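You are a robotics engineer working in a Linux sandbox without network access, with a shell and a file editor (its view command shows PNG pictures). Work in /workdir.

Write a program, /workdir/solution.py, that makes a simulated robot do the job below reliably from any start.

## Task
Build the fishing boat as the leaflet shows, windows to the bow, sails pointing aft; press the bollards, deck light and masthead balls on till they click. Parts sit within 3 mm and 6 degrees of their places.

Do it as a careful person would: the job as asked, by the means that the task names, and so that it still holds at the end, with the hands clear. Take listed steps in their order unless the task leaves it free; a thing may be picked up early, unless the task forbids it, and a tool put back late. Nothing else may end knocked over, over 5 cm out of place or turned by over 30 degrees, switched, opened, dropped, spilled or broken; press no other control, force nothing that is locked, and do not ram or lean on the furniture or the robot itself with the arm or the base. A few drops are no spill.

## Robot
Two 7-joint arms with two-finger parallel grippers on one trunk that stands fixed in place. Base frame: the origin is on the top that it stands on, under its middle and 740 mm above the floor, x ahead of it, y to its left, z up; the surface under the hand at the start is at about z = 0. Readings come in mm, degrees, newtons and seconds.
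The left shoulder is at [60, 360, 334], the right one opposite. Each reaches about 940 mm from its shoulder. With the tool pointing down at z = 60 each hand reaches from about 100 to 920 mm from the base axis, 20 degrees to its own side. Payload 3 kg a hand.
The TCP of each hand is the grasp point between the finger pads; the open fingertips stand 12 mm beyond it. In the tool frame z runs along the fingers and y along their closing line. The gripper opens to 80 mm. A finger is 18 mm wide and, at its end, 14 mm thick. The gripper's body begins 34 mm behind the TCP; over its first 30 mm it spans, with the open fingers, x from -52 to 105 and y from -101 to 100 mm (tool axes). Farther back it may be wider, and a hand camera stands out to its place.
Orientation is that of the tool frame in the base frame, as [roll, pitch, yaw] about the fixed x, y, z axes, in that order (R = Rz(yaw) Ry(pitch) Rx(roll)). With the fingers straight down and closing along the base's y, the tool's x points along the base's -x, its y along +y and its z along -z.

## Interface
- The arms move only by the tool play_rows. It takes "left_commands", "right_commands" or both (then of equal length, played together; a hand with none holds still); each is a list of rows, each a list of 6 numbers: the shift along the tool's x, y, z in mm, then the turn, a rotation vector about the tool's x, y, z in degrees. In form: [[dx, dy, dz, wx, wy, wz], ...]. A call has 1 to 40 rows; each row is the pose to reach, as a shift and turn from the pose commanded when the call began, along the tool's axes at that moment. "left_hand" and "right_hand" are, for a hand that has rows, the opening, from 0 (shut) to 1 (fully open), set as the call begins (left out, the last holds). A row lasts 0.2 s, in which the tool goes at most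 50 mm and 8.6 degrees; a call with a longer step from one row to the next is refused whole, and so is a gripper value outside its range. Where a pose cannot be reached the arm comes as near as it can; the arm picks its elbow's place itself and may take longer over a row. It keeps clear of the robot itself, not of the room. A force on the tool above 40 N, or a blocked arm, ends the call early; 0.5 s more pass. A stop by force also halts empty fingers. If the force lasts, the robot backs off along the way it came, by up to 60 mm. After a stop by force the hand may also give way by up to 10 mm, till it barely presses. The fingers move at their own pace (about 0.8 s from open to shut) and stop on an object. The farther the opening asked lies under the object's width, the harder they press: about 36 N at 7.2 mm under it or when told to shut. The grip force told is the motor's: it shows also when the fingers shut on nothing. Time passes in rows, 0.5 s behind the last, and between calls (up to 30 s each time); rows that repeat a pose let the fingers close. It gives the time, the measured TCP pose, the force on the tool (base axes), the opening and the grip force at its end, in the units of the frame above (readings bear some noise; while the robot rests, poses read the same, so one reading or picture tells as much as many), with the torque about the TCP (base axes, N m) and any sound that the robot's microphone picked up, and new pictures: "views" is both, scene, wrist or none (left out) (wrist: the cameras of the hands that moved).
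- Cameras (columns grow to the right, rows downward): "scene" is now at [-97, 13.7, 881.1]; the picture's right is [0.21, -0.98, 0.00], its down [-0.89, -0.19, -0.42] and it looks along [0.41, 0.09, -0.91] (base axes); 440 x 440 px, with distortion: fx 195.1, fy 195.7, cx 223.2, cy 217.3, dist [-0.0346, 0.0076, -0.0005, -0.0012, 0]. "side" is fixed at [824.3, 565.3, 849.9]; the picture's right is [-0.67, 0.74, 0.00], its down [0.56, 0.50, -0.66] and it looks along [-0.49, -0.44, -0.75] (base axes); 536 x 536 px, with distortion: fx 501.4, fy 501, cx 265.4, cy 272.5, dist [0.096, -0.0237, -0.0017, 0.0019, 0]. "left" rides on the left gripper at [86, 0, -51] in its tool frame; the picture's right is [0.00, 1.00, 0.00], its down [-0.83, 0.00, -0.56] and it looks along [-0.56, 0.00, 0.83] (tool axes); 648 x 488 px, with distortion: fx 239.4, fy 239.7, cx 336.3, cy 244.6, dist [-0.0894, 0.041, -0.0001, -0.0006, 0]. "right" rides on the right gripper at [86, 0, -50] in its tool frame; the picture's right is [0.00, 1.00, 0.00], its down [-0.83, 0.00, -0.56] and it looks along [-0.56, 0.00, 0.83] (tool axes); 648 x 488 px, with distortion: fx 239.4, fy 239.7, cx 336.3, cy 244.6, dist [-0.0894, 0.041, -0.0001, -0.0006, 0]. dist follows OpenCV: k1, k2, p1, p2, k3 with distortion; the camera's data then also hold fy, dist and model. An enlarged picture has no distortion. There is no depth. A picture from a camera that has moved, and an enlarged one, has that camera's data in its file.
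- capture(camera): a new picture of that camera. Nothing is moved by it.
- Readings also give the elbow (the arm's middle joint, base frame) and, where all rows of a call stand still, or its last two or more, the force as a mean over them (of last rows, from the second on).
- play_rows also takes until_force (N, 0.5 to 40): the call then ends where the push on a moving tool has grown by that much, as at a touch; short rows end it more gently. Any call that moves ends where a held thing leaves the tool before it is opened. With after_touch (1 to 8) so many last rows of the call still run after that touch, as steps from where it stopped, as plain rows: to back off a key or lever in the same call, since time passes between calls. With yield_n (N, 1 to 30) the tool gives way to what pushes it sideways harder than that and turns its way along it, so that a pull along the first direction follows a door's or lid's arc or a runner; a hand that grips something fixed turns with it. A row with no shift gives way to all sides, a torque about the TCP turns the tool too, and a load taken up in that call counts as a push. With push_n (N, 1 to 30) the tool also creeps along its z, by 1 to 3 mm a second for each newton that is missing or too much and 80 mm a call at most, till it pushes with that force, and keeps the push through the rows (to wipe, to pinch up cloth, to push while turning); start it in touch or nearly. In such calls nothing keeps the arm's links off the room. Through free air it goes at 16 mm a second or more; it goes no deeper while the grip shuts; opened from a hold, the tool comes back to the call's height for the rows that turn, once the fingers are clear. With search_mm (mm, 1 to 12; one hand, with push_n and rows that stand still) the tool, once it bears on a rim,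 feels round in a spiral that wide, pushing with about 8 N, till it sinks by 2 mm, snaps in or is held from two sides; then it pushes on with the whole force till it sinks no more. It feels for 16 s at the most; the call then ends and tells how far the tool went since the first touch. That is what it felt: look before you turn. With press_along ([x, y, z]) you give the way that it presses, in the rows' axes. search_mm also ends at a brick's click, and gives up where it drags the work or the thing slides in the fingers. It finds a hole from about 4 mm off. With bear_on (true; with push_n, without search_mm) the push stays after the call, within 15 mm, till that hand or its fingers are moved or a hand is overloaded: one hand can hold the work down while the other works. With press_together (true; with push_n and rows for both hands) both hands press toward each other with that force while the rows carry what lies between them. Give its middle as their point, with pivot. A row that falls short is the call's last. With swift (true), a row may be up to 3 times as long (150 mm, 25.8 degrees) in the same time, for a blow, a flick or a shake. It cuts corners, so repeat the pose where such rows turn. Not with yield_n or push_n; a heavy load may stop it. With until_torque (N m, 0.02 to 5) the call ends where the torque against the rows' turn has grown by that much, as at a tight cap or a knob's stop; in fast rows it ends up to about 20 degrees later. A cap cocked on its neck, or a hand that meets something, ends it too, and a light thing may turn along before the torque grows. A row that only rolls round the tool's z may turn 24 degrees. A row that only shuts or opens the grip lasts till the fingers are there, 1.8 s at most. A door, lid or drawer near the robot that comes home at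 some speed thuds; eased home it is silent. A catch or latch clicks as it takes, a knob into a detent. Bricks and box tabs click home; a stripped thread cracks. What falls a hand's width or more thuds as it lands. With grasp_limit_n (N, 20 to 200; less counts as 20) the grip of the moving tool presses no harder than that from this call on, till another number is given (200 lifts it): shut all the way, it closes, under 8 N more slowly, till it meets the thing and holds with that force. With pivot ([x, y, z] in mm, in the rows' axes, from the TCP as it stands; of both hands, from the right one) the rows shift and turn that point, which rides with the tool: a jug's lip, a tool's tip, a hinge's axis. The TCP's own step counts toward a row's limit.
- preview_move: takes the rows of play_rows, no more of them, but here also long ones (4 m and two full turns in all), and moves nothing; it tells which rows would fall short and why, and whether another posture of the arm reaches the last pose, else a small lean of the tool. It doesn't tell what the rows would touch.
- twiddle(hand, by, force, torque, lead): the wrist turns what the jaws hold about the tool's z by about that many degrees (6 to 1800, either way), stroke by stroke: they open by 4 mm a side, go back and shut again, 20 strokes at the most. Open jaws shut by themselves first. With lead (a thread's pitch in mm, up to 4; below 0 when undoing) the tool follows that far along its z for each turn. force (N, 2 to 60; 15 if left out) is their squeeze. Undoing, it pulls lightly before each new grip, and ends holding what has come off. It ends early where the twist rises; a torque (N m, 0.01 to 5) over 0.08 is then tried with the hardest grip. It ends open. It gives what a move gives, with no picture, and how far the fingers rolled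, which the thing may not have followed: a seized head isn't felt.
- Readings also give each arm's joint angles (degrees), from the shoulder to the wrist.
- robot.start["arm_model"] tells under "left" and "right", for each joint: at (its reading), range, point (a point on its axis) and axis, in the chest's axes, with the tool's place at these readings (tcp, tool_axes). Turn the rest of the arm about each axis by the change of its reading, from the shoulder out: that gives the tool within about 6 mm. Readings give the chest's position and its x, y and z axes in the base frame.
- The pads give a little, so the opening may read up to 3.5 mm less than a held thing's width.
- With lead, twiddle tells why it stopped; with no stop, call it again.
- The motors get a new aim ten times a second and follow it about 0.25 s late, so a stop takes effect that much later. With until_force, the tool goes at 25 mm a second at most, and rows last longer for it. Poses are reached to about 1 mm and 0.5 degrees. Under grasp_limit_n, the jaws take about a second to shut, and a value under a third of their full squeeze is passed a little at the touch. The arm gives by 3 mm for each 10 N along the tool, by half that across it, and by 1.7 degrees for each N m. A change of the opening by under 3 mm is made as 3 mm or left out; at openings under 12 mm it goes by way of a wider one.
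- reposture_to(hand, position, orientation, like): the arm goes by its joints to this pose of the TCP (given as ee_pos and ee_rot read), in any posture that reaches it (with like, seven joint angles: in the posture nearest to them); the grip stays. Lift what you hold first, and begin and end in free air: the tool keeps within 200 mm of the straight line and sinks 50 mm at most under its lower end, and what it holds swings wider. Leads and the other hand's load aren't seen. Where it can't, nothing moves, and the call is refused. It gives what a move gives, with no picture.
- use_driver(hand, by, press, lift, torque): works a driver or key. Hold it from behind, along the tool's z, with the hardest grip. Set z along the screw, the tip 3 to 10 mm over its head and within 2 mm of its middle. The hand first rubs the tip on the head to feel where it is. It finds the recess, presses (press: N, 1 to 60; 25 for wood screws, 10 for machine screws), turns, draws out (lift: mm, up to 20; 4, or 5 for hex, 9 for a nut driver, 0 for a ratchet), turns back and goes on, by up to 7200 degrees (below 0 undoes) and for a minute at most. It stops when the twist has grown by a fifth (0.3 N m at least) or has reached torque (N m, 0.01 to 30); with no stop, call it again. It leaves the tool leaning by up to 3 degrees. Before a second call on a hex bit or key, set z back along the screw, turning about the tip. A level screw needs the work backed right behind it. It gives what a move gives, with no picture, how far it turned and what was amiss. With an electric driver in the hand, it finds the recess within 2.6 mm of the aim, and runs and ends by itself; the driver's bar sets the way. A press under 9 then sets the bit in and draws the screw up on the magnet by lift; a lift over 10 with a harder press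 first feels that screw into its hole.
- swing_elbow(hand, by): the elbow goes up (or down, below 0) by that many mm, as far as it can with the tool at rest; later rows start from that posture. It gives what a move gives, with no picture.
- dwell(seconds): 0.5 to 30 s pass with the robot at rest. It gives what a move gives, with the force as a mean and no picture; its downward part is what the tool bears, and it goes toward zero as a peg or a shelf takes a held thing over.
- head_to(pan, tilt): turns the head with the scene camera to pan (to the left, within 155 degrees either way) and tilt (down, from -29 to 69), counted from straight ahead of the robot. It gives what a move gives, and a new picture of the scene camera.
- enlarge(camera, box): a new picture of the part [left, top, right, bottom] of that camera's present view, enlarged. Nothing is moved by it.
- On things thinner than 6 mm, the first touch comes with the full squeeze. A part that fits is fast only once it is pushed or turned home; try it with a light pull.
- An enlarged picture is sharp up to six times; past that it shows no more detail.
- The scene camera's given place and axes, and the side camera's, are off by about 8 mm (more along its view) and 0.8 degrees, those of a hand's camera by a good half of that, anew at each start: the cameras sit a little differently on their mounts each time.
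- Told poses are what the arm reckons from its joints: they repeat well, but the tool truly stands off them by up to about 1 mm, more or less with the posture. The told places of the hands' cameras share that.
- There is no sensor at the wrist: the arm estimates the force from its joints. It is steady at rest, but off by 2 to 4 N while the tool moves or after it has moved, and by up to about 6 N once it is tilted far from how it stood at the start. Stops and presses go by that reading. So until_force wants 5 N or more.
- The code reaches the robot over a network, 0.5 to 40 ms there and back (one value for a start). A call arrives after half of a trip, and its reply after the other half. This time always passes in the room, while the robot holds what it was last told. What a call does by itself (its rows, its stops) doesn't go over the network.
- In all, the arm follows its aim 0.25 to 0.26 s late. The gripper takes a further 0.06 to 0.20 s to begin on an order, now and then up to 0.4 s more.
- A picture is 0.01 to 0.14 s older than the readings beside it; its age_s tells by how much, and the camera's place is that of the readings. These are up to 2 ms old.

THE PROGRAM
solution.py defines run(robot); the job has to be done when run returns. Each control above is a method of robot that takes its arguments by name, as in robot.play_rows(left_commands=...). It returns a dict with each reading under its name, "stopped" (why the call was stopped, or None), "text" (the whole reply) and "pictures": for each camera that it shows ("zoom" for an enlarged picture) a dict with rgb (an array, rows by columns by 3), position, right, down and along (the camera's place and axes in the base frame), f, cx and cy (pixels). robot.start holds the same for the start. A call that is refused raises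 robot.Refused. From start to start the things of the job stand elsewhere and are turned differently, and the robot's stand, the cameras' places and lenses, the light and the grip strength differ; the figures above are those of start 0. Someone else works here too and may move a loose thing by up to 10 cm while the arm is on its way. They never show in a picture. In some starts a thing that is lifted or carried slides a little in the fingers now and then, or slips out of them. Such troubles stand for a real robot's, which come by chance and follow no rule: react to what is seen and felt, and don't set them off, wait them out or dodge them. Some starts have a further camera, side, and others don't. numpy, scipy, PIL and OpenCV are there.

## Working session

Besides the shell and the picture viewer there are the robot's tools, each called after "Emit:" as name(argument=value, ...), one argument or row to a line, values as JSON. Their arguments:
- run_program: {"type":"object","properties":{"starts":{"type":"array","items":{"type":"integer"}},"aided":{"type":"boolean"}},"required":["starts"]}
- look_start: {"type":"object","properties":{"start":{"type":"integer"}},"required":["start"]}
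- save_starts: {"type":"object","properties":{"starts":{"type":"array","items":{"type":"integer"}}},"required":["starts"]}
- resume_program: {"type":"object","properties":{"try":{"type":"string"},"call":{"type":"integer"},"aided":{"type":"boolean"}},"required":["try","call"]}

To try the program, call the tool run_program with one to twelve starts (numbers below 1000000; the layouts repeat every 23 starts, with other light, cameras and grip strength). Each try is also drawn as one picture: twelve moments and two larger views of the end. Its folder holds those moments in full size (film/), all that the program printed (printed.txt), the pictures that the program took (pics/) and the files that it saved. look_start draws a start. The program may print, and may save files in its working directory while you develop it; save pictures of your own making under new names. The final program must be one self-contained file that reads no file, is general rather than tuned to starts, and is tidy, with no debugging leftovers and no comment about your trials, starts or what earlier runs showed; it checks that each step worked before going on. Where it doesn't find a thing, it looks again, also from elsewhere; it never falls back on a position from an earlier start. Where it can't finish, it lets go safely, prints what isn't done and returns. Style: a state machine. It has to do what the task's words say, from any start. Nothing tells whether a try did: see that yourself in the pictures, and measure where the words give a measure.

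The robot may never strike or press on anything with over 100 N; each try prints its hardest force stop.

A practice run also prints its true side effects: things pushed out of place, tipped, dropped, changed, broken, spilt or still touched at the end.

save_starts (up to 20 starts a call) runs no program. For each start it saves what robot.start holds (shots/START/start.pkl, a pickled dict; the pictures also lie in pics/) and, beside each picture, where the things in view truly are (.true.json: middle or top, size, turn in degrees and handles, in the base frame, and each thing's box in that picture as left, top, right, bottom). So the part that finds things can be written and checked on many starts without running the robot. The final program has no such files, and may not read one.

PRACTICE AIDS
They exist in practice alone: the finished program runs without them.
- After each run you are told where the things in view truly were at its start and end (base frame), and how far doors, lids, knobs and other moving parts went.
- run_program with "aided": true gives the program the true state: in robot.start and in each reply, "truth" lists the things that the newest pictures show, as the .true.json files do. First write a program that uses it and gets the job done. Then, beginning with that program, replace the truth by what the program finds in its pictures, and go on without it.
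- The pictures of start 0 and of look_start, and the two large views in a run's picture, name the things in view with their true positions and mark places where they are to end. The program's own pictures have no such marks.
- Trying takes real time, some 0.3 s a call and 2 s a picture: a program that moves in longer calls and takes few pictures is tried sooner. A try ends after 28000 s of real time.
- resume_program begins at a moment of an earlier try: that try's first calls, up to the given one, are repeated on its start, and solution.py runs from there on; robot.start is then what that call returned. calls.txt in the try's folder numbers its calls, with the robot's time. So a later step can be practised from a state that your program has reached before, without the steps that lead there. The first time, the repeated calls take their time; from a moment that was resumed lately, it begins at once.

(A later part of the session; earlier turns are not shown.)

```bash
cd /workdir && cat dev/seg.sh && cat dev/tt.py && cat dev/tail.py && cat dev/opt.py
```

```text
#!/bin/bash
# seg.sh RUN_START from to : compact log lines between two call numbers
d=$(ls -d /workdir/runs/$(printf %03d ${1%_*})_start${1#*_}); python3 - "$d/log.txt" $2 $3 "$4" <<'PY'
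import sys,re
f,a,b,pat=sys.argv[1],int(sys.argv[2]),int(sys.argv[3]),sys.argv[4]
for l in open(f):
    m=re.match(r'\s*\[(\d+)\]',l)
    if m and a<=int(m[1])<=b and not re.search('examine|ringed|find:|track:|settle',l) and (not pat or re.search(pat,l)):
        l=re.sub(r'-?0\.0\b(?!\d)','0',l); l=re.sub(r'\s+',' ',l).replace('until_force','uf').replace('-0. ','0 ').replace(' 0. ',' 0 '); l=re.sub(r' \d+\.\ds ?$','',l)
        print(l.strip()[:175])
PY
# tt.py RUN from to "name"... : changes of the true poses over the run (exact names), at most 14 lines
exec(open('/workdir/dev/ev.py').read())
for run in runs(A[0]):
    seen=[]; out=[]
    for c in calls_of(run):
        if int(A[1])<=c[0]<=int(A[2]) and isinstance(c[3],dict) and c[3].get('truth'):
            for t in c[3]['truth']:
                if t['name'] in A[3:]:
                    key=np.r_[t['centre'],(t.get('tilt') or 0)/2]
                    if not any(n==t['name'] and np.abs(k-key).max()<3 for n,k in seen[-6:]):
                        seen.append((t['name'],key)); out.append(f"{c[0]} {t['name'][:8]} {np.int_(t['centre']).tolist()} y{t.get('yaw'):.0f} t{t.get('tilt')}")
    _print(run,' | '.join(out[-14:]))

# ======== development harness
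import pickle, time, traceback, json, sys
np.set_printoptions(precision=1,suppress=True,linewidth=220)
OPT=dict(stop=None)
_print=print
LOG=None
def print(*a,**k):
    if LOG is None: _print(*a,**k)
    else: _print(*a,file=LOG); LOG.flush()
NOTES=[]
class Rec:
    def __init__(s,robot):
        s._r=robot; s.Refused=robot.Refused; s.start=robot.start; s.n=0; s.t=robot.start['time']; s.truth=robot.start.get('truth')
        s.f=open('calls.pkl','wb') if not hasattr(type(robot),'offline') else None
        s._dump('start',{},robot.start)
    def _dump(s,name,k,r):
        if s.f is None: return
        if isinstance(r,dict):
            r=dict(r); r['pictures']={c:{a:b for a,b in p.items() if a!='rgb'} for c,p in r.get('pictures',{}).items()}
        pickle.dump((s.n,name,k,r),s.f); s.f.flush()
    def __getattr__(s,name):
        fn=getattr(s._r,name)
        def call(**k):
            s.n+=1
            try: r=fn(**k)
            except s.Refused as e:
                s._dump(name,k,str(e)); print(f'   [{s.n}] REFUSED',name,e); raise
            s._dump(name,k,r); s.t=r.get('time',s.t)
            if r.get('truth'): s.truth=r['truth']
            if name=='play_rows':
                h='left' if 'left_commands' in k else 'right'
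                o={a:b for a,b in k.items() if not a.endswith('commands')}; rows=k[h+'_commands']
                extra=[l for l in r['text'].split('\n') if not l.startswith(('left_','right_','time','chest','head pan','left joints','right joints','stops so far'))]
                print(f'   [{s.n}] {h[0]} rows{len(rows)}',np.array(rows[-1]),' '.join(f'{a}={np.round(b,2)}' for a,b in o.items()),'->',r[h+'_ee_pos'],'F',r[h+'_ft_force'],'w',r[h+'_grip_width'],r[h+'_grip_force'],' '.join(extra)[:330])
            elif r.get('stopped'): print(f'   [{s.n}] STOPPED',name,r['stopped'])
            return r
        return call
REC=None
def say(*a): print(f'[{REC.n}]',*a)
def pp(P): return 'None' if P is None else '(%.2f %.2f %.2f | yaw %.1f lean %.1f)'%(*P[:3,3],yaw_of(P),lean_of(P))
def kname(k):
    return next((s.name for s in STEPS if s.kind is k),None) or {id(HULL):'hull',id(RACK):'rack',id(LEAFLET):'leaflet'}.get(id(k),'?')
def spy(owner,name,show):
    fn=owner[name] if isinstance(owner,dict) else getattr(owner,name)
    def w(*a,**k):
        t0=time.process_time(); r=fn(*a,**k); m=show(r,*a,**k)
        if m: say(f'  {name}:',m,'%.1fs'%(time.process_time()-t0))
        return r
    if isinstance(owner,dict): owner[name]=w
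    else: setattr(owner,name,w)
G=globals()
def sg(r): return f'{kname(r.kind)} {pp(r.pose)} cover {r.cover:.2f} share {r.share:.2f}'
spy(G,'examine',lambda r,*a,**k:sg(r) if r.cover>0 else None)
spy(G,'ringed',lambda r,*a:f'{r:.2f}')
spy(G,'settle',lambda r,*a,**k:sg(r) if r.kind in(HULL,RACK,LEAFLET) else None)
spy(G,'calibrate',lambda r,h,*a:f'{h.name} {pp(r)} corr {np.round(h.correction[:3,3],2).tolist()} {np.round(spin_of(h.correction),2).tolist()} mount {np.round(h.mount[:3,3],2).tolist()}')
spy(Router,'find',lambda r,s:f'{s.arm.name} '+('NONE' if r is None else f'{len(r)} legs p{s.patience:.1f} to {np.round(s.ends[1])} tcp {np.round(s.tools[1][:3,3])}'))
def find_route(*a): return Router(*a).find()
spy(Scout,'track',lambda r,s,v,t:None if r is None else f'{kname(t.kind)} {r} {pp(t.pose)}')
spy(Scout,'identify',lambda r,s,h,p,rad:f'{p} r{rad:.0f} '+('' if r else 'STRANGER'))
spy(Scout,'next_target',lambda r,s,*a:f'{r} missing {[k.name for k,p in s.world.parts.items() if p.pose is None]}')
def tr(r):
    if r is None: return 'NONE'
    g=r.hold['grip']; return f'{"ASIDE "+kname(r.part.kind)+" " if r.targets.aside else ""}{r.pick.arm.name} cost {r.cost:.1f} (pick {r.pick.cost:.1f} place {r.place.cost:.1f}) w{r.hold["width"]:.0f}/{r.hold["opening"]:.0f} grip {g[:3,3]}{(six_of(inverse(g)@r.hold["stance"]).round().astype(int).tolist()) if r.targets.aside else ""} tilt {slant(g):.0f} slant {slant(r.pick.pose):.0f}/{slant(r.place.pose):.0f} q {np.round(r.pick.posture)} -> {np.round(r.place.posture)} z {r.place.pose[2,3]:.0f} idle {r.idle[0]:.0f}'
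spy(Planner,'transfer',lambda r,*a,**k:tr(r))
_tri=Scout.triangulate
def _t(views,part,pose):
    r=_tri(views,part,pose); say('  triangulate:',len(views),pp(r),'' if r is None else np.round((inverse(views[-1].tool)@r)[:3,3],2).tolist()); return r
Scout.triangulate=staticmethod(_t)
spy(Hand,'creep',lambda r,h,q:f'{r} q {np.round(h.world.postures[h.arm])} for {np.round(q)}')
spy(Scout,'find_again',lambda r,s,h,p:pp(p.pose))
_mg=Scout.measure_grip
FITS=[]; _fit=fit
def fit(*a,**k):
    r=_fit(*a,**k); FITS.append(r[1]); del FITS[:-2]; return r
def _m(s,h,**k):
    g=h.grip; t0=time.process_time(); r=_mg(s,h,**k); P=h.load.pose; Q=h.pose@inverse(g); pads=(h.pose@PAD_MIDDLE)[:3,3]; y=h.pose[:3,1]; x=unit(np.cross(y,UP)); A=np.c_[x,y,np.cross(x,y)]
    d=P@inverse(Q); G['MG']=six=np.r_[(carry(d,pads)-pads)@A,spin_of(d)@A]
    say('  measure_grip:',np.round(six,1).tolist(),'share',' '.join('%.2f'%f for f in FITS[-2:]),'part',pp(P),'%.1fs'%(time.process_time()-t0)); return r
Scout.measure_grip=_m
spy(Scout,'measure_seat',lambda r,s,*a:f'{pp(r)} hull {pp(s.world.hull.pose)}')
spy(Scout,'measure_fitted',lambda r,s,h,st,*a:f'{len(h)} cover {r.cover:.2f} share {r.share:.2f} off {np.round(s.world.parts[st].local[:3,3]-st.seat,2).tolist()} {np.round(spin_of(s.world.parts[st].local),1).tolist()}')
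def snapshot(b):
    W=b.world; names={id(p):s.name for s,p in W.parts.items()}; names.update({id(W.hull):'hull',id(W.rack):'rack',id(W.leaflet):'leaflet'})
    L=lambda P:None if P is None else np.asarray(P).tolist()
    return dict(things={names[id(t)]:(L(t.local),names.get(id(t.parent))) for t in [W.hull,W.rack,W.leaflet,*W.parts.values()]},table=L(W.table),clutter=[L(c.shape.solids[0]) for c in W.clutter],
        hands={h.name:dict(correction=L(h.correction),mount=L(h.mount),green=L(h.green),q=L(W.postures[h.arm]),grip=L(h.grip),load=names.get(id(h.load))) for h in b.hands.values()},strangers=[(L(p),float(r)) for p,r in b.scout.strangers],head=L(b.scout.head_correction),bare=np.packbits(b.scout.bare).tobytes().hex(),
        done=[s.name for s in STEPS if s not in getattr(b,'todo',STEPS)],call=REC.n)
def restore(W,d):
    by={s.name:p for s,p in W.parts.items()}; by.update(hull=W.hull,rack=W.rack,leaflet=W.leaflet)
    for n,(P,par) in d['things'].items(): by[n].local=None if P is None else np.array(P); by[n].parent=by.get(par)
    W.table=np.array(d['table']); W.clutter=[fixture([np.array(c)]) for c in d['clutter']]; W.unknown=0.0
    return by
EV=None
def state_of(b):
    W=b.world; d=snapshot(b); d.pop('bare'); d['open']={a.name:W.openings[a] for a in W.arms}; d['hand']=b.hand and b.hand.name; d['step']=b.step.name if b.todo else None
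    d['tumbled']=[kname(k) for k in b.scout.tumbled]
    if b.transfer: d['planned']=b.transfer.hold['grip'].copy(); d['part']=next(s.name for s,p in W.parts.items() if p is b.transfer.part)
    return d
_look=Hand.look
def look(h,*a,**k):
    v=_look(h,*a,**k); v.call=REC.n
    if EV: pickle.dump(dict(what='look',by=h.name,state=G.get('STATE'),green=v.green,caller=[f.name for f in traceback.extract_stack(limit=6)],**state_of(B)),EV); EV.flush()
    return v
Hand.look=look
def watch_states():
    for st in State:
        if st is State.DONE: continue
        def make(name,fn):
            def w(b):
                step=b.step.name if getattr(b,'todo',None) else ''
                say('==',name,step,'t=%.0f'%REC.t); G['STATE']=name
                if name=='plan' and REC.f:
                    open('snaps.jsonl','a').write(json.dumps(snapshot(b))+'\n')
                    if not getattr(b,'shown',0):
                        b.shown=1
                        for s,p in b.world.parts.items(): print('     ',s.name,pp(p.pose))
                        print('      table',b.world.table.ravel(),'clutter',[(c.shape.low,c.shape.high) for c in b.world.clutter])
                if OPT['stop'] and OPT['stop'](name,step): return State.DONE
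                try: return fn(b)
                except Trouble as e: say('BLOCKED',e); NOTES.append(f'[{REC.n}] {name}: {e}'[:110]); raise
            return w
        setattr(Builder,st.name.lower(),make(st.name.lower(),getattr(Builder,st.name.lower())))
watch_states()
DROPS={}
def load_name(h): return next((s.name for s,p in h.world.parts.items() if p is h.load),None)
def force_drop(h):
    DROPS.pop(load_name(h)); say('FORCED DROP',load_name(h),pp(h.load.pose))
    REC.play_rows(**{h.name+'_commands':STANDSTILL*3,h.name+'_hand':min(1,(h.opening+7)/80)})
    h.play(STANDSTILL,0)
_wd=Hand.withdraw
def wd(h,**o):
    d=DROPS.get(load_name(h))
    if d and d[0]=='lift' and G.get('STATE')=='take':
        h.glide(raised(h.pose,min(d[1],h.way_out-h.pose[2,3]),h.lean),12,**o); force_drop(h)
    return _wd(h,**o)
Hand.withdraw=wd
_rp=Hand.reposture
def rp(h,q):
    r=_rp(h,q); d=DROPS.get(load_name(h))
    if r and d and d[0]=='carry' and G.get('STATE')=='carry':
        d[1]-=1
        if d[1]<=0: force_drop(h)
    return r
Hand.reposture=rp
def run(robot):
    global REC,LOG,EV
    REC=Rec(robot); t0=time.time()
    if REC.f: LOG=open('log.txt','w'); EV=open('events.pkl','wb')
    b=G['B']=Builder(REC)
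    if OPT.get('drops'):
        rng=np.random.default_rng(int(abs(robot.start['pictures']['scene']['rgb'].sum()))%100000+OPT.get('seed',0))
        for group in OPT['drops']:
            DROPS[str(rng.choice(group))]=['lift',rng.uniform(35,75)] if rng.random()<OPT.get('lift',0.5) else ['carry',int(rng.integers(1,3))]
        say('DROPS',DROPS)
    try:
        if OPT.get('resume'):
            d=OPT['resume']; by=restore(b.world,d); REC.n=d['call']
            for h in b.hands.values():
                e=d['hands'][h.name]; h.correction,h.mount,h.green=(np.array(e[k]) for k in('correction','mount','green'))
                if e['load']: h.load,h.grip=by[e['load']],np.array(e['grip'])
            b.scout.strangers=[(np.array(p),r) for p,r in d['strangers']]; b.scout.head_correction=np.array(d['head']); b.uncalibrated=[]; b.scout.bare=np.unpackbits(np.frombuffer(bytes.fromhex(d['bare']),np.uint8))[:len(b.scout.bare)]>0; b.overview=b.scout.head_view(robot.start['pictures']['scene']) if 'scene' in robot.start['pictures'] else None
            b.todo=[s for s in STEPS if s.name not in d['done']]
            b.run(State.SURVEY)
        else: b.run()
    except Exception:
        if hasattr(type(robot),'offline'): raise
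        print(traceback.format_exc()); NOTES.append('CRASH '+traceback.format_exc()[-300:])
    say('END sim %.0f real %.0f cpu %.0f'%(REC.t,time.time()-t0,time.process_time()))
    _print('left',len(b.todo),'real %.0f'%(time.time()-t0),'|',len(NOTES),'; '.join(NOTES[-4:]))
OPT['stop']=None
ATTEMPTS=30
```

```bash
cd /workdir && for s in 56 62 63 64 68; do echo "=== $s"; grep -n "BLOCKED" runs/031_start$s/log.txt | sed 's/^[0-9]*://' | cut -c1-90 | head -14 | tr '\n' ';'; echo; done
```

```text
=== 56
[177] BLOCKED the part is not where it was;[290] BLOCKED the part didn't come free;[342] BLOCKED no way to bring the cabin roof to its place;[367] BLOCKED no way to bring the cabin roof to its place;[393] BLOCKED no way to bring the cabin roof to its place;[422] BLOCKED no way to bring the cabin roof to its place;[451] BLOCKED no way to bring the cabin roof to its place;[481] BLOCKED no way to bring the cabin roof to its place;[512] BLOCKED no way to bring the cabin roof to its place;[542] BLOCKED no way to bring the cabin roof to its place;[542] BLOCKED no way to bring the cabin roof to its place;[542] BLOCKED no way to bring the cabin roof to its place;[542] BLOCKED no way to bring the cabin roof to its place;
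=== 62
[107] BLOCKED something is in the way over the port bollard's place;[801] BLOCKED the orange sail doesn't go on;[951] BLOCKED the orange sail doesn't go on;[1083] BLOCKED the orange sail doesn't go on;[1215] BLOCKED the orange sail doesn't go on;[1343] BLOCKED the orange sail doesn't go on;[1473] BLOCKED the orange sail doesn't go on;[1599] BLOCKED the orange sail doesn't go on;[1762] BLOCKED the orange sail doesn't go on;[1926] BLOCKED the orange sail doesn't go on;[1977] BLOCKED the grip missed the part;[1993] BLOCKED the grip missed the part;[2016] BLOCKED the grip missed the part;[2036] BLOCKED the grip missed the part;
=== 63
[371] BLOCKED the part is not where it was;[602] BLOCKED a part slipped out of the right hand;[732] BLOCKED the hull, the rack or the leaflet is not to be seen;[793] BLOCKED a part is nowhere to be seen;[844] BLOCKED a part slipped out of the right hand;[921] BLOCKED no way to bring the orange sail to its place;[934] BLOCKED a part slipped out of the left hand;[1099] BLOCKED a part is nowhere to be seen;[1162] BLOCKED the right arm stopped on its way: stopped (right hand): the held thing left;[1243] BLOCKED the left arm stopped on its way: stopped (left hand): the held thing left t;[1276] BLOCKED the grip missed the part;[1290] BLOCKED the grip missed the part;[1304] BLOCKED the grip missed the part;[1318] BLOCKED the grip missed the part;
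=== 64
[185] BLOCKED a part slipped out of the left hand;[269] BLOCKED a part slipped out of the right hand;[603] BLOCKED a part slipped out of the right hand;[623] BLOCKED the fingers didn't get round the part;[655] BLOCKED the grip missed the part;[670] BLOCKED the grip missed the part;[689] BLOCKED the grip missed the part;[704] BLOCKED the grip missed the part;[719] BLOCKED the grip missed the part;[750] BLOCKED the grip missed the part;[765] BLOCKED the grip missed the part;
=== 68
[28] BLOCKED no free way for the left arm;[635] BLOCKED the fingers didn't get round the part;[644] BLOCKED the fingers didn't get round the part;[653] BLOCKED the fingers didn't get round the part;[663] BLOCKED the fingers didn't get round the part;[676] BLOCKED the fingers didn't get round the part;[684] BLOCKED the fingers didn't get round the part;[685] BLOCKED no free way for the left arm;[697] BLOCKED the fingers didn't get round the part;[698] BLOCKED no way to bring the fore masthead ball to its place;[707] BLOCKED the fingers didn't get round the part;[716] BLOCKED the fingers didn't get round the part;[722] BLOCKED the fingers didn't get round the part;
```

```bash
cd /workdir && cat src/j_builder.py
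```

```text
# ---------------------------------------------------------------- the job

MID_LOOK = 35.0         # an empty hand takes a second look this high over its grip
LAST_LOOK = 3.0         # a held part gets a last look this high over its peg
TRIAL_PRESS, GENTLE_PRESS, FIRM_PRESS = 9.0, 15.0, 29.0     # N: on a rim, against rubbing, and to make a part click
# Where to feel for a peg, from its measured place: along the camera's view, where that is least sure, and across.
FEELERS = ((0, 0), (1.7, 0), (-1.7, 0), (0, 1.7), (0, -1.7), (3.4, 0), (-3.4, 0), (0, 0))
TOLERANCES = (2.5, 3.5, 5.0)    # how proud (mm), how turned and how tipped (degrees) a fitted part may look
ATTEMPTS = 40           # how often one step may look round, plan or recover


class State(enum.Enum):
    LOOK_ROUND = enum.auto()
    CALIBRATE = enum.auto()
    SEARCH = enum.auto()
    SURVEY = enum.auto()
    MAKE_ROOM = enum.auto()
    PLAN = enum.auto()
    APPROACH = enum.auto()
    TAKE = enum.auto()
    CARRY = enum.auto()
    SET_ASIDE = enum.auto()
    SIGHT = enum.auto()
    AIM = enum.auto()
    SET_ON = enum.auto()
    PRESS = enum.auto()
    LIFT_OFF = enum.auto()
    LET_GO = enum.auto()
    PUSH_HOME = enum.auto()
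    CHECK = enum.auto()
    RECOVER = enum.auto()
    GIVE_UP = enum.auto()
    FINISH = enum.auto()
    DONE = enum.auto()


class Builder:
    """The state machine. Each state is a method that returns the next state."""

    def __init__(self, robot):
        self.world = World(robot.start)
        self.hands = {arm: Hand(robot, self.world, arm) for arm in self.world.arms}
        self.planner = Planner(self.world)
        self.scout = Scout(robot, self.world)
        self.scout.measure_table(self.scout.head_view(robot.start["pictures"]["scene"]), 250)
        self.uncalibrated = list(self.hands.values())
        self.todo = list(STEPS)
        self.put_off = set()        # the steps that there is no way to do till something else has been cleared away
        self.cramped = None         # the parts to be set aside ahead of their turn, with the tries left for each
        self.slide = None           # the shift of the hull that makes room for one of them; it is made only once
        self.attempts = Counter()   # at each step, since the last one was done
        self.rounds = 0             # how often the head has looked round
        self.feelers = []           # the offsets that are left to try for its peg
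        self.setbacks = 0           # how often the held part's way had to be planned anew
        self.rejected = False       # the step's part is on the boat, but has to be taken and set on again
        self.pushes = 0             # how often the fingertips have pressed on it
        self.felt = False           # they have felt how high it stands
        self.trouble = None         # the latest thing that went wrong
        self.hints = []             # where lost parts may well be: (point, how far round it)
        self.overview = None        # the head's picture of the table
        self.unconfirmed = []       # what the head has found there, and a hand's camera is still to look at
        self.transfer = None        # the plan for the part in work
        self.hand = None            # the hand that carries it out
        self.views = []             # close views of the part before it is gripped
        self.seat = None            # where the part is to end, as last measured

    def run(self, state=State.LOOK_ROUND):
        while state is not State.DONE:
            if state in (State.LOOK_ROUND, State.PLAN, State.RECOVER):
                self.attempts[self.step] += 1
                state = state if self.attempts[self.step] <= ATTEMPTS else State.GIVE_UP
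            try:
                state = getattr(self, state.name.lower())()
            except Trouble as trouble:
                self.trouble, state = trouble, State.RECOVER

    @property
    def step(self):
        """The leaflet's next step, passing over those that are put off and those that build on them."""
        free = (step for k, step in enumerate(self.todo) if step not in self.put_off
                and all(math.dist(step.seat[:2], under.seat[:2]) > 25 for under in self.todo[:k]))
        return next(free, self.todo[0])

    @property
    def part(self):
        return self.transfer.part

    @property
    def target(self):
        return self.transfer.targets.poses[self.transfer.place.index]

    def can_rest(self, hand, rest):
        return hand.stands_at(rest) or self.world.arm_room(hand.arm, rest, hand.arm.spheres, [hand.load])[0] > -LEEWAY

    def park(self, hand, rests=None):
        for rest in self.planner.rests(hand.arm) if rests is None else rests:
            if self.can_rest(hand, rest):
                return hand.travel(rest)
        raise Blocked(f"no place to park the {hand.name} arm")

    def go(self, reach, idle):
        """Parks the other arm and travels to the reach, which is not tried again if that fails."""
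        hand, other = self.hands[reach.arm], self.hands[self.world.other(reach.arm)]
        try:
            if not self.can_rest(other, idle):
                self.park(hand)
            self.park(other, [idle])
            hand.travel(reach.posture)
        except Blocked:
            self.world.refused[reach.arm].append(reach.posture)
            raise
        return hand

    def go_best(self, find_reach, hands=None):
        """Sends the hand with the cheapest reach there; returns that hand, or None if neither has a reach."""
        options = []
        for hand in hands or [hand for hand in self.hands.values() if not hand.load]:
            for idle in self.planner.idles(hand.arm):
                reach = find_reach(hand.arm, idle)
                if reach:
                    options.append((reach.cost + self.planner.parking(hand.arm, idle), reach, idle))
                    break
        return self.go(*min(options, key=lambda option: option[0])[1:]) if options else None

    def go_and_look(self, point, distance, hands=None, **how):
        return self.go_best(lambda arm, idle: self.planner.viewpoint(arm, point, distance, idle=idle, **how), hands)

    def look_round(self):
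        """With the arms out of the way, in another place each time, the head finds the hull, rack and leaflet."""
        self.rounds += 1
        for hand in self.hands.values():
            self.park(hand, np.roll(self.planner.rests(hand.arm), 3 - 3 * self.rounds, 0))
        self.overview = self.scout.head_zoom()
        if not self.scout.find_furniture(self.overview):
            raise Trouble("the hull, the rack or the leaflet is not to be seen")
        self.scout.measure_table(self.overview, 250)
        self.world.unknown = min(self.world.unknown, 110.0)
        self.unconfirmed = [self.world.rack]
        return State.CALIBRATE if self.uncalibrated else State.SEARCH

    def calibrate(self):
        """One hand learns how its camera sits, from three views of the hull."""
        hand, hull = self.uncalibrated[0], self.world.hull.pose
        middle = carry(hull, DECK * UP)
        hull_views, finger_views = [], []
        for side in ((-1, 0), (0.4, -hand.arm.side), (0.4, hand.arm.side)):
            if self.go_and_look(middle, 240, [hand], slants=(20, 10), side=side, skip=[self.world.hull]):
                hull_views.append(self.scout.wide(hand))
                finger_views.append(hand.look(hand.pose[:3, 3], 62))
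        hull = calibrate(hand, hull, hull_views, finger_views) if len(hull_views) > 1 else None
        if hull is None:
            raise Trouble(f"the {hand.name} camera's pictures of the hull don't agree")
        if len(self.uncalibrated) == len(self.hands):
            self.scout.realign(self.overview, hull)
        self.uncalibrated.remove(hand)
        self.scout.scan(hand)
        if self.uncalibrated:
            return State.CALIBRATE
        self.scout.note_bare(self.overview)
        return State.SEARCH

    def next_target(self):
        """The point of the table where a missing part is likeliest to be."""
        spots = [(point, 25.0) for point, radius in self.scout.spots(self.overview) if radius < 65 and not self.hints]
        target = self.scout.next_target([*self.hints, *spots, (self.world.hull.pose[:3, 3], 300.0)])
        if target is None:
            self.scout.start_over()
            self.scout.tumbled |= {part.kind for part in self.world.parts.values() if part.pose is None}
            self.attempts[self.step] += ATTEMPTS // 4
            raise Trouble("a part is nowhere to be seen")
        return target

    def search(self):
        """Looks at one more piece of the table, till the rack has been seen from near by and every part is found."""
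        if self.world.complete and not self.unconfirmed:
            if self.world.unknown:
                self.scout.map_clutter()
            self.hints = []
            return State.SURVEY if self.cramped is None else State.PLAN
        hand = self.go_and_look(self.unconfirmed.pop().pose[:3, 3] if self.unconfirmed else self.next_target(), 350)
        if hand and not self.scout.scan(hand):
            return State.LOOK_ROUND
        return State.SEARCH

    def miss(self, part, point, reach):
        """Notes that a part has to be looked for round a point."""
        part.local = part.parent = None
        self.rejected, self.pushes, self.felt = False, 0, False
        self.scout.lost |= {step for step in self.todo if self.world.parts[step] is part}
        self.hints.append((point, reach))
        self.scout.start_over()
        return State.SEARCH

    def survey(self):
        """Finds the parts that the growing boat would box in, and whether the hull shuts one of them in already."""
        planner, parts, bare = self.planner, self.world.parts, self.scout.cells[self.scout.bare]
        self.cramped = {parts[step]: 4 for step in self.todo if planner.boxed_in(self.todo, step, bare)}
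        for part in self.cramped if self.slide is None else ():
            self.slide = planner.hull_slide(part, bare)
            if self.slide is not None:
                return State.MAKE_ROOM
        return State.PLAN

    def make_room(self):
        """Slides the hull a little over the table, holding it by the rim of its hold."""
        hull, slide = self.world.hull, self.slide
        planned, self.cramped, self.slide = hull.pose, None, None
        hand = self.go_best(self.planner.rim_grip)
        if hand:
            hand.release(RIM_OPENING)
            if not self.scout.scan(hand):
                return State.LOOK_ROUND
            hand.dive()
            if not hand.glide(hull.pose @ inverse(planned) @ raised(hand.pose, -APPROACH), 5, until_force=10):
                raise Blocked("the fingers didn't get round the rim of the hold")
            hand.play(STANDSTILL, 0)
            start = hand.pose
            hand.glide(shifted(start, slide), 3, until_force=20)
            hull.put(shifted(hull.pose, (hand.pose - start)[:3, 3] * [1, 1, 0]))
            hull.evidence, self.unconfirmed = 0.0, [hull]
            hand.release(RIM_OPENING)
            hand.withdraw()
        self.slide = slide
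        return State.SEARCH

    def next_transfer(self):
        """What brings the job on: saving a part from being boxed in, the step itself, or making the step possible."""
        planner, parts, bare = self.planner, self.world.parts, self.scout.cells[self.scout.bare]
        for step in self.todo[1:]:
            transfer = self.cramped.get(parts[step]) and planner.staging(self.todo, step, bare)
            if transfer:
                self.cramped[parts[step]] -= 1
                return transfer
        part = parts[self.step]
        transfer = planner.fitting(self.step)
        for step in sorted(self.todo, key=lambda step: gap(parts[step].pose, part.pose)):
            if not transfer and parts[step].parent is None and gap(parts[step].pose, part.pose) < 150:
                transfer = planner.staging(self.todo, step, bare)
        return transfer

    def plan(self):
        if self.hand and self.hand.load:
            self.transfer.place = None
            self.setbacks += 1
            return State.CARRY
        if not self.world.complete:
            return State.SEARCH
        if self.world.parts[self.step].parent is self.world.hull and not self.rejected:
            return State.CHECK
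        self.transfer = self.next_transfer()
        if not self.transfer:
            step = self.step
            if not any(self.world.refused.values()):
                self.put_off.add(step)
            self.world.forget_refusals()
            self.attempts[step] += ATTEMPTS // 5
            raise Trouble(f"no way to bring the {step.name} to its place")
        self.hand = self.hands[self.transfer.pick.arm]
        return State.APPROACH

    def approach(self):
        """Goes to where the part is expected, and makes sure that it still lies there."""
        hand, part, transfer, hold = self.hand, self.part, self.transfer, self.transfer.hold
        planned = transfer.pick.pose @ inverse(hold["stance"])
        self.go(transfer.pick, transfer.idle)
        hand.release(hold["opening"])
        if not self.scout.scan(hand):
            return State.LOOK_ROUND
        if part.pose is not None and gap(part.pose, planned) > 15:
            return State.SEARCH
        view = part.pose is not None and self.scout.find_again(hand, part)
        if not view:
            return self.miss(part, planned[:3, 3], 100.0)
        found = aligned(part.kind, part.pose, planned)
        room = self.planner.hand_room((found @ hold["stance"])[None], APPROACH, hold["opening"], [part],
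                                      lean=hold["lean"])[0]
        if gap(found, planned) > 6 or angle(found, planned) > 8 or room <= -LEEWAY:
            return State.SEARCH
        part.put(found, part.parent)
        self.views = [view]
        return State.TAKE

    def take(self):
        """Comes down round the part in two stages, measuring it at each, then grips and lifts it."""
        hand, part, hold = self.hand, self.part, self.transfer.hold
        pose, parent, top = part.pose, part.parent, hand.pose[2, 3]
        hand.dive(hold["lean"])
        for height, pace in ((MID_LOOK, 12), (0.0, 5)):
            if not hand.glide(raised(pose @ hold["stance"], height, hold["lean"]), pace, until_force=10):
                self.world.refused[hand.arm].append(self.transfer.pick.posture)
                raise Blocked("the fingers didn't get round the part")
            self.views.append(self.scout.close_view(hand, part))
            pose = self.scout.triangulate(self.views, part, pose)
            if pose is None:
                raise Trouble("the part is not where it was")
        if not hand.grasp(part, pose, hold):
            hand.release(hold["opening"])
            raise Trouble("the grip missed the part")
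        if not hand.withdraw(**({"until_force": 14} if parent else {})):
            hand.way_out = top
            hand.glide(pose @ hand.grip, 5, until_force=10)
            hand.let_go(hold["opening"], pose, parent)
            raise Blocked("the part didn't come free")
        self.setbacks = 0
        return State.CARRY

    def replan_place(self, choices):
        """Finds a new way to put the part down as it sits in the fingers, or else lets the table undo its sag."""
        hand, transfer = self.hand, self.transfer
        idles = [transfer.idle, *self.planner.idles(hand.arm)]
        for grip, targets in [*((hand.grip, targets) for targets in choices), (hand.first_grip, self.free_spots())]:
            transfer.hold["grip"] = grip
            for drop, idle in itertools.product((0, 2, 4, 8, 12) if targets.aside else (0, 2, 4), idles):
                place = self.planner.placing(hand.arm, self.part, transfer.hold, targets.raised(drop), idle)
                if place:
                    hand.grip, transfer.targets, transfer.place, transfer.idle = grip, targets.raised(drop), place, idle
                    return
        self.world.forget_refusals()
        raise Trouble("no way to put the part down")

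    def free_spots(self):
        return self.planner.free_spots(self.part, self.scout.cells[self.scout.bare])

    def carry(self):
        """Brings the held part over its target, and looks how it sits in the fingers.

        A part that has twice failed to go on is rather set aside, to be gripped anew.
        """
        transfer = self.transfer
        if transfer.place is None:
            seats, spots = self.planner.seats(self.step), self.free_spots()
            anew = self.setbacks > 1 and not self.step.racked
            self.replan_place([spots] if transfer.targets.aside else [spots, seats] if anew else [seats, spots])
        self.go(transfer.place, transfer.idle)
        if transfer.targets.aside and self.setbacks:
            return State.SET_ASIDE
        self.scout.measure_grip(self.hand)
        if self.has_slid():
            return State.PLAN
        self.feelers = list(FEELERS)
        return State.SET_ASIDE if transfer.targets.aside else State.SIGHT

    def has_slid(self):
        """Whether the part sits so differently in the fingers that the plan no longer holds."""
        transfer, grip, index = self.transfer, self.hand.grip, self.transfer.place.index
        room = self.planner.hand_room(transfer.targets.poses[[index]] @ grip, transfer.targets.heights[index],
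                                      transfer.hold["width"] + RELEASE_PLAY, [self.part])[0]
        return room <= -LEEWAY or gap(transfer.hold["grip"], grip) > 6 or angle(transfer.hold["grip"], grip) > 7

    def set_aside(self):
        """Lowers the part on to the table, to take it anew from there."""
        hand, part, transfer, rest = self.hand, self.part, self.transfer, self.target
        hand.dive()
        hand.glide(shifted(rest, 7 * UP) @ hand.grip, 5, until_force=8)
        hand.glide(shifted(rest, -1 * UP) @ hand.grip, 1.5, until_force=6)
        if gap(part.pose, rest) > 6:
            raise Trouble("something lies where the part was to be set down")
        hand.let_go(transfer.hold["width"] + RELEASE_PLAY, rest)
        if lean_of(rest) > 45:
            self.scout.tumbled.add(part.kind)
        self.cramped.pop(part, None)
        return State.PLAN

    def sight(self):
        """Measures the seat from above. The hand draws back from a masthead, which the held part would hide."""
        hand = self.hand
        if self.step.on in (FORE_MAST, AFT_MAST):
            hand.glide(shifted(hand.pose, 25 * np.cross(hand.pose[:3, 1], UP)), 10, until_force=10)
        wide = self.scout.wide(hand)
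        if self.scout.track(wide, self.world.hull) is False:
            return State.LOOK_ROUND
        self.seat = self.scout.measure_seat(hand, self.step, wide)
        if self.step.kind.swivels:
            self.seat = self.seat @ frame(yaw=50 * round(yaw_of(inverse(self.seat) @ self.target) / 50))
        hand.dive()
        return State.AIM

    def seated_tool(self, height):
        """The tool's pose with the held part that high over its seat."""
        return aligned(self.part.kind, self.seat, self.part.pose) @ frame(height * UP) @ self.hand.grip

    def height(self):
        """How high the held part is over its seat."""
        return (inverse(self.seat) @ self.part.pose)[2, 3]

    def last_height(self):
        """How high over its seat the held part is to be let go."""
        return max(self.target[2, 3] - self.seat[2, 3], 0) + 0.6

    def aim(self):
        """Brings the held part close over its peg, looking again at how it sits in the fingers."""
        hand, across = self.hand, self.hand.pose[:3, 1]
        feeler = np.dot(self.feelers.pop(0), [np.cross(across, UP), across])
        for _ in range(3):
            if not hand.glide(shifted(self.seated_tool(self.step.slide + LAST_LOOK), feeler), 8, until_force=14):
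                self.world.refused[hand.arm].append(self.transfer.place.posture)
                raise Blocked(f"something is in the way over the {self.step.name}'s place")
            self.scout.measure_grip(hand)
            if self.has_slid():
                hand.withdraw()
                return State.PLAN
            aimed = shifted(self.seated_tool(self.height()), feeler)
            if gap(hand.pose, aimed) < 0.7 and angle(hand.pose, aimed) < 1.5:
                break
        hand.tare()
        return State.PRESS if self.step.kind.clicks else State.SET_ON

    def sink(self, height, pace):
        """Goes down along the peg till the held part is that high over its seat, or meets something."""
        self.hand.glide(shifted(self.hand.pose, (height - self.height()) * self.seat[:3, 2]), pace, until_force=7)

    def bear_down(self, force, travel):
        """Presses on the held part, and looks whether it has given way in the fingers instead."""
        self.hand.press(force, travel)
        if not self.hand.clicked:
            self.scout.measure_grip(self.hand, pressed=True)

    def lower(self, height, pace):
        """Brings the held part down to that height, pressing gently where it rubs; tells whether it got there."""
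        for _ in range(4):
            self.sink(height, pace)
            stop = self.height()
            if stop > height + 1:
                self.bear_down(GENTLE_PRESS, min(stop - height, 5))
            if self.height() < height + 1 or self.height() > stop - 3:
                break
        return self.height() < height + 2.5

    def set_on(self):
        """Slides the part down its peg, slowly at first."""
        end = self.last_height()
        if self.lower(max(self.step.slide - 4.5, end), 1.5) and (self.lower(end, 4) or self.height() < end + 10):
            return State.LET_GO
        return State.LIFT_OFF

    def press(self):
        """Presses the held part on: lightly till it is past the rim of its peg, and only then firmly."""
        self.sink(self.last_height() + 1, 1.5)
        for force, depth in ((TRIAL_PRESS if self.feelers else FIRM_PRESS, 2.5), (FIRM_PRESS, 4)):
            self.bear_down(force, self.height() + 1.2)
            if self.hand.clicked:
                break
            if self.height() > self.step.slide - depth:
                return State.LIFT_OFF
        return State.LET_GO

    def lift_off(self):
        """The part has met the rim of its peg: lifts it, to try a little to the side."""
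        self.hand.withdraw()
        if not self.feelers:
            raise Trouble(f"the {self.step.name} doesn't go on")
        return State.SIGHT

    def let_go(self):
        seat = aligned(self.part.kind, self.seat, self.world.hull.pose)
        self.rejected, self.pushes, self.felt = False, 0, False
        self.hand.let_go(self.transfer.hold["width"] + RELEASE_PLAY, seat, self.world.hull)
        return State.CHECK

    def push_home(self):
        """Presses the part on with the shut fingertips, which also feel how high it stands."""
        part = self.part
        self.pushes += 1
        hand = self.go_best(lambda arm, idle: self.planner.prod(arm, part, idle))
        if hand:
            self.hand = hand
            hand.release(0)
            self.scout.track(self.scout.wide(hand), self.world.hull)
            hand.dive()
            hand.clicked = False
            top, tip = part.shape.high * UP, FINGERTIP * UP
            hand.glide(shifted(hand.pose, carry(part.pose, top + 5 * UP) - carry(hand.pose, tip)), 5, until_force=7)
            hand.tare()
            hand.press(FIRM_PRESS if part.kind.clicks else GENTLE_PRESS, 13)
            if part.kind.clicks:
                part.put(shifted(part.pose, (carry(hand.pose, tip) - carry(part.pose, top)) * UP), self.world.hull)
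                self.felt = True
            hand.withdraw()
        return State.CHECK

    def faults(self):
        """How far the step's part stands proud of its seat, and by how much it is turned and tipped."""
        local, period = self.part.local, self.part.kind.period
        return np.array([local[2, 3] - self.step.seat[2], period and abs(wrap(yaw_of(local), period)), lean_of(local)])

    def look_from_abeam(self, part, distance):
        """Takes a free hand to see a part on the boat from the side, a sail from half aft; the view, or None."""
        hull = self.world.hull.pose
        side = hull[:2, 1] * np.sign(part.local[1, 3].round(-1) or -hull[:2, 1] @ hull[:2, 3])
        side = side - part.kind.swivels * part.pose[:2, 0]
        hand = self.go_and_look(carry(part.pose, part.shape.middle), distance, slants=(40, 30, 50, 20), side=side,
                                skip=[part])
        if hand:
            self.scout.track(self.scout.wide(hand), self.world.hull)
            return self.scout.close_view(hand, part, 14)
        return None

    def inspect(self):
        """Measures the part on the boat, from a second side if one picture leaves doubt; tells whether it is there."""
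        step, part, kind = self.step, self.part, self.step.kind
        views = [self.scout.close_view(self.hand, part, 14)]
        if not kind.swivels:
            sighting = self.scout.measure_fitted(views, step, self.world.seat(step))
            plain = sighting.credible and (not kind.tokens or facing(views, kind, part.pose) > 0.3)
            if (kind.clicks and sighting.cover > 0.4) or (plain and (self.faults() <= TOLERANCES).all()):
                return True
        view = self.look_from_abeam(part, 200)
        sighting = self.scout.measure_fitted([*views, view] if view else views, step, self.world.seat(step))
        return sighting.cover > 0.25 and (kind.clicks or sighting.share > 0.3)

    def check(self):
        """A part is in place once it has clicked, or is seen or felt there. Else it is pressed, retaken or sought."""
        step, part = self.step, self.part
        if not (step.kind.clicks and self.hand.clicked):
            if not (self.faults()[0] > -3.5 if self.felt else self.inspect()):
                return self.miss(part, part.pose[:3, 3], 150.0)
            proud, turned, tipped = self.faults() > TOLERANCES
            if self.pushes < 2 and (proud or tipped or step.kind.clicks):
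                return State.PUSH_HOME
            if turned or tipped or self.faults()[0] > (2.5 if self.felt else 5):
                self.rejected = True
                return State.PLAN
        part.local = frame(step.seat, yaw_of(part.local))
        self.todo.remove(step)
        self.attempts, self.put_off = Counter(), set()
        self.world.forget_refusals()
        return State.PLAN if self.todo else State.FINISH

    def free_hands(self):
        """Gets the hands into free air, noting a part that has slipped out."""
        if isinstance(self.trouble, Slipped) and self.trouble.hand.load:
            hand = self.trouble.hand
            self.scout.tumbled.add(hand.load.kind)
            self.miss(hand.load, hand.pose[:3, 3], 80.0)
            hand.load = None
        for hand in self.hands.values():
            hand.withdraw()

    def recover(self):
        """Picks the job up from what is known."""
        self.free_hands()
        return State.LOOK_ROUND if self.uncalibrated else State.SEARCH

    def give_up(self):
        """Puts down what is held: on a free spot if it can, else on what lies under the hand."""
        hand = self.hand
        with contextlib.suppress(Trouble):
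            self.free_hands()
            if hand and hand.load:
                self.replan_place([self.free_spots()])
                self.go(self.transfer.place, self.transfer.idle)
                self.set_aside()
        with contextlib.suppress(Trouble):
            if hand and hand.load:
                hand.dive()
                hand.glide(shifted(hand.pose, -hand.pose[2, 3] * UP), 12, until_force=8)
                hand.let_go(hand.opening + RELEASE_PLAY, hand.load.pose)
        print(f"Not done: {', '.join(step.name for step in self.todo)} ({self.trouble}).")
        return State.FINISH

    def finish(self):
        for hand in self.hands.values():
            with contextlib.suppress(Trouble):
                self.park(hand)
        return State.DONE


def run(robot):
    Builder(robot).run()
```

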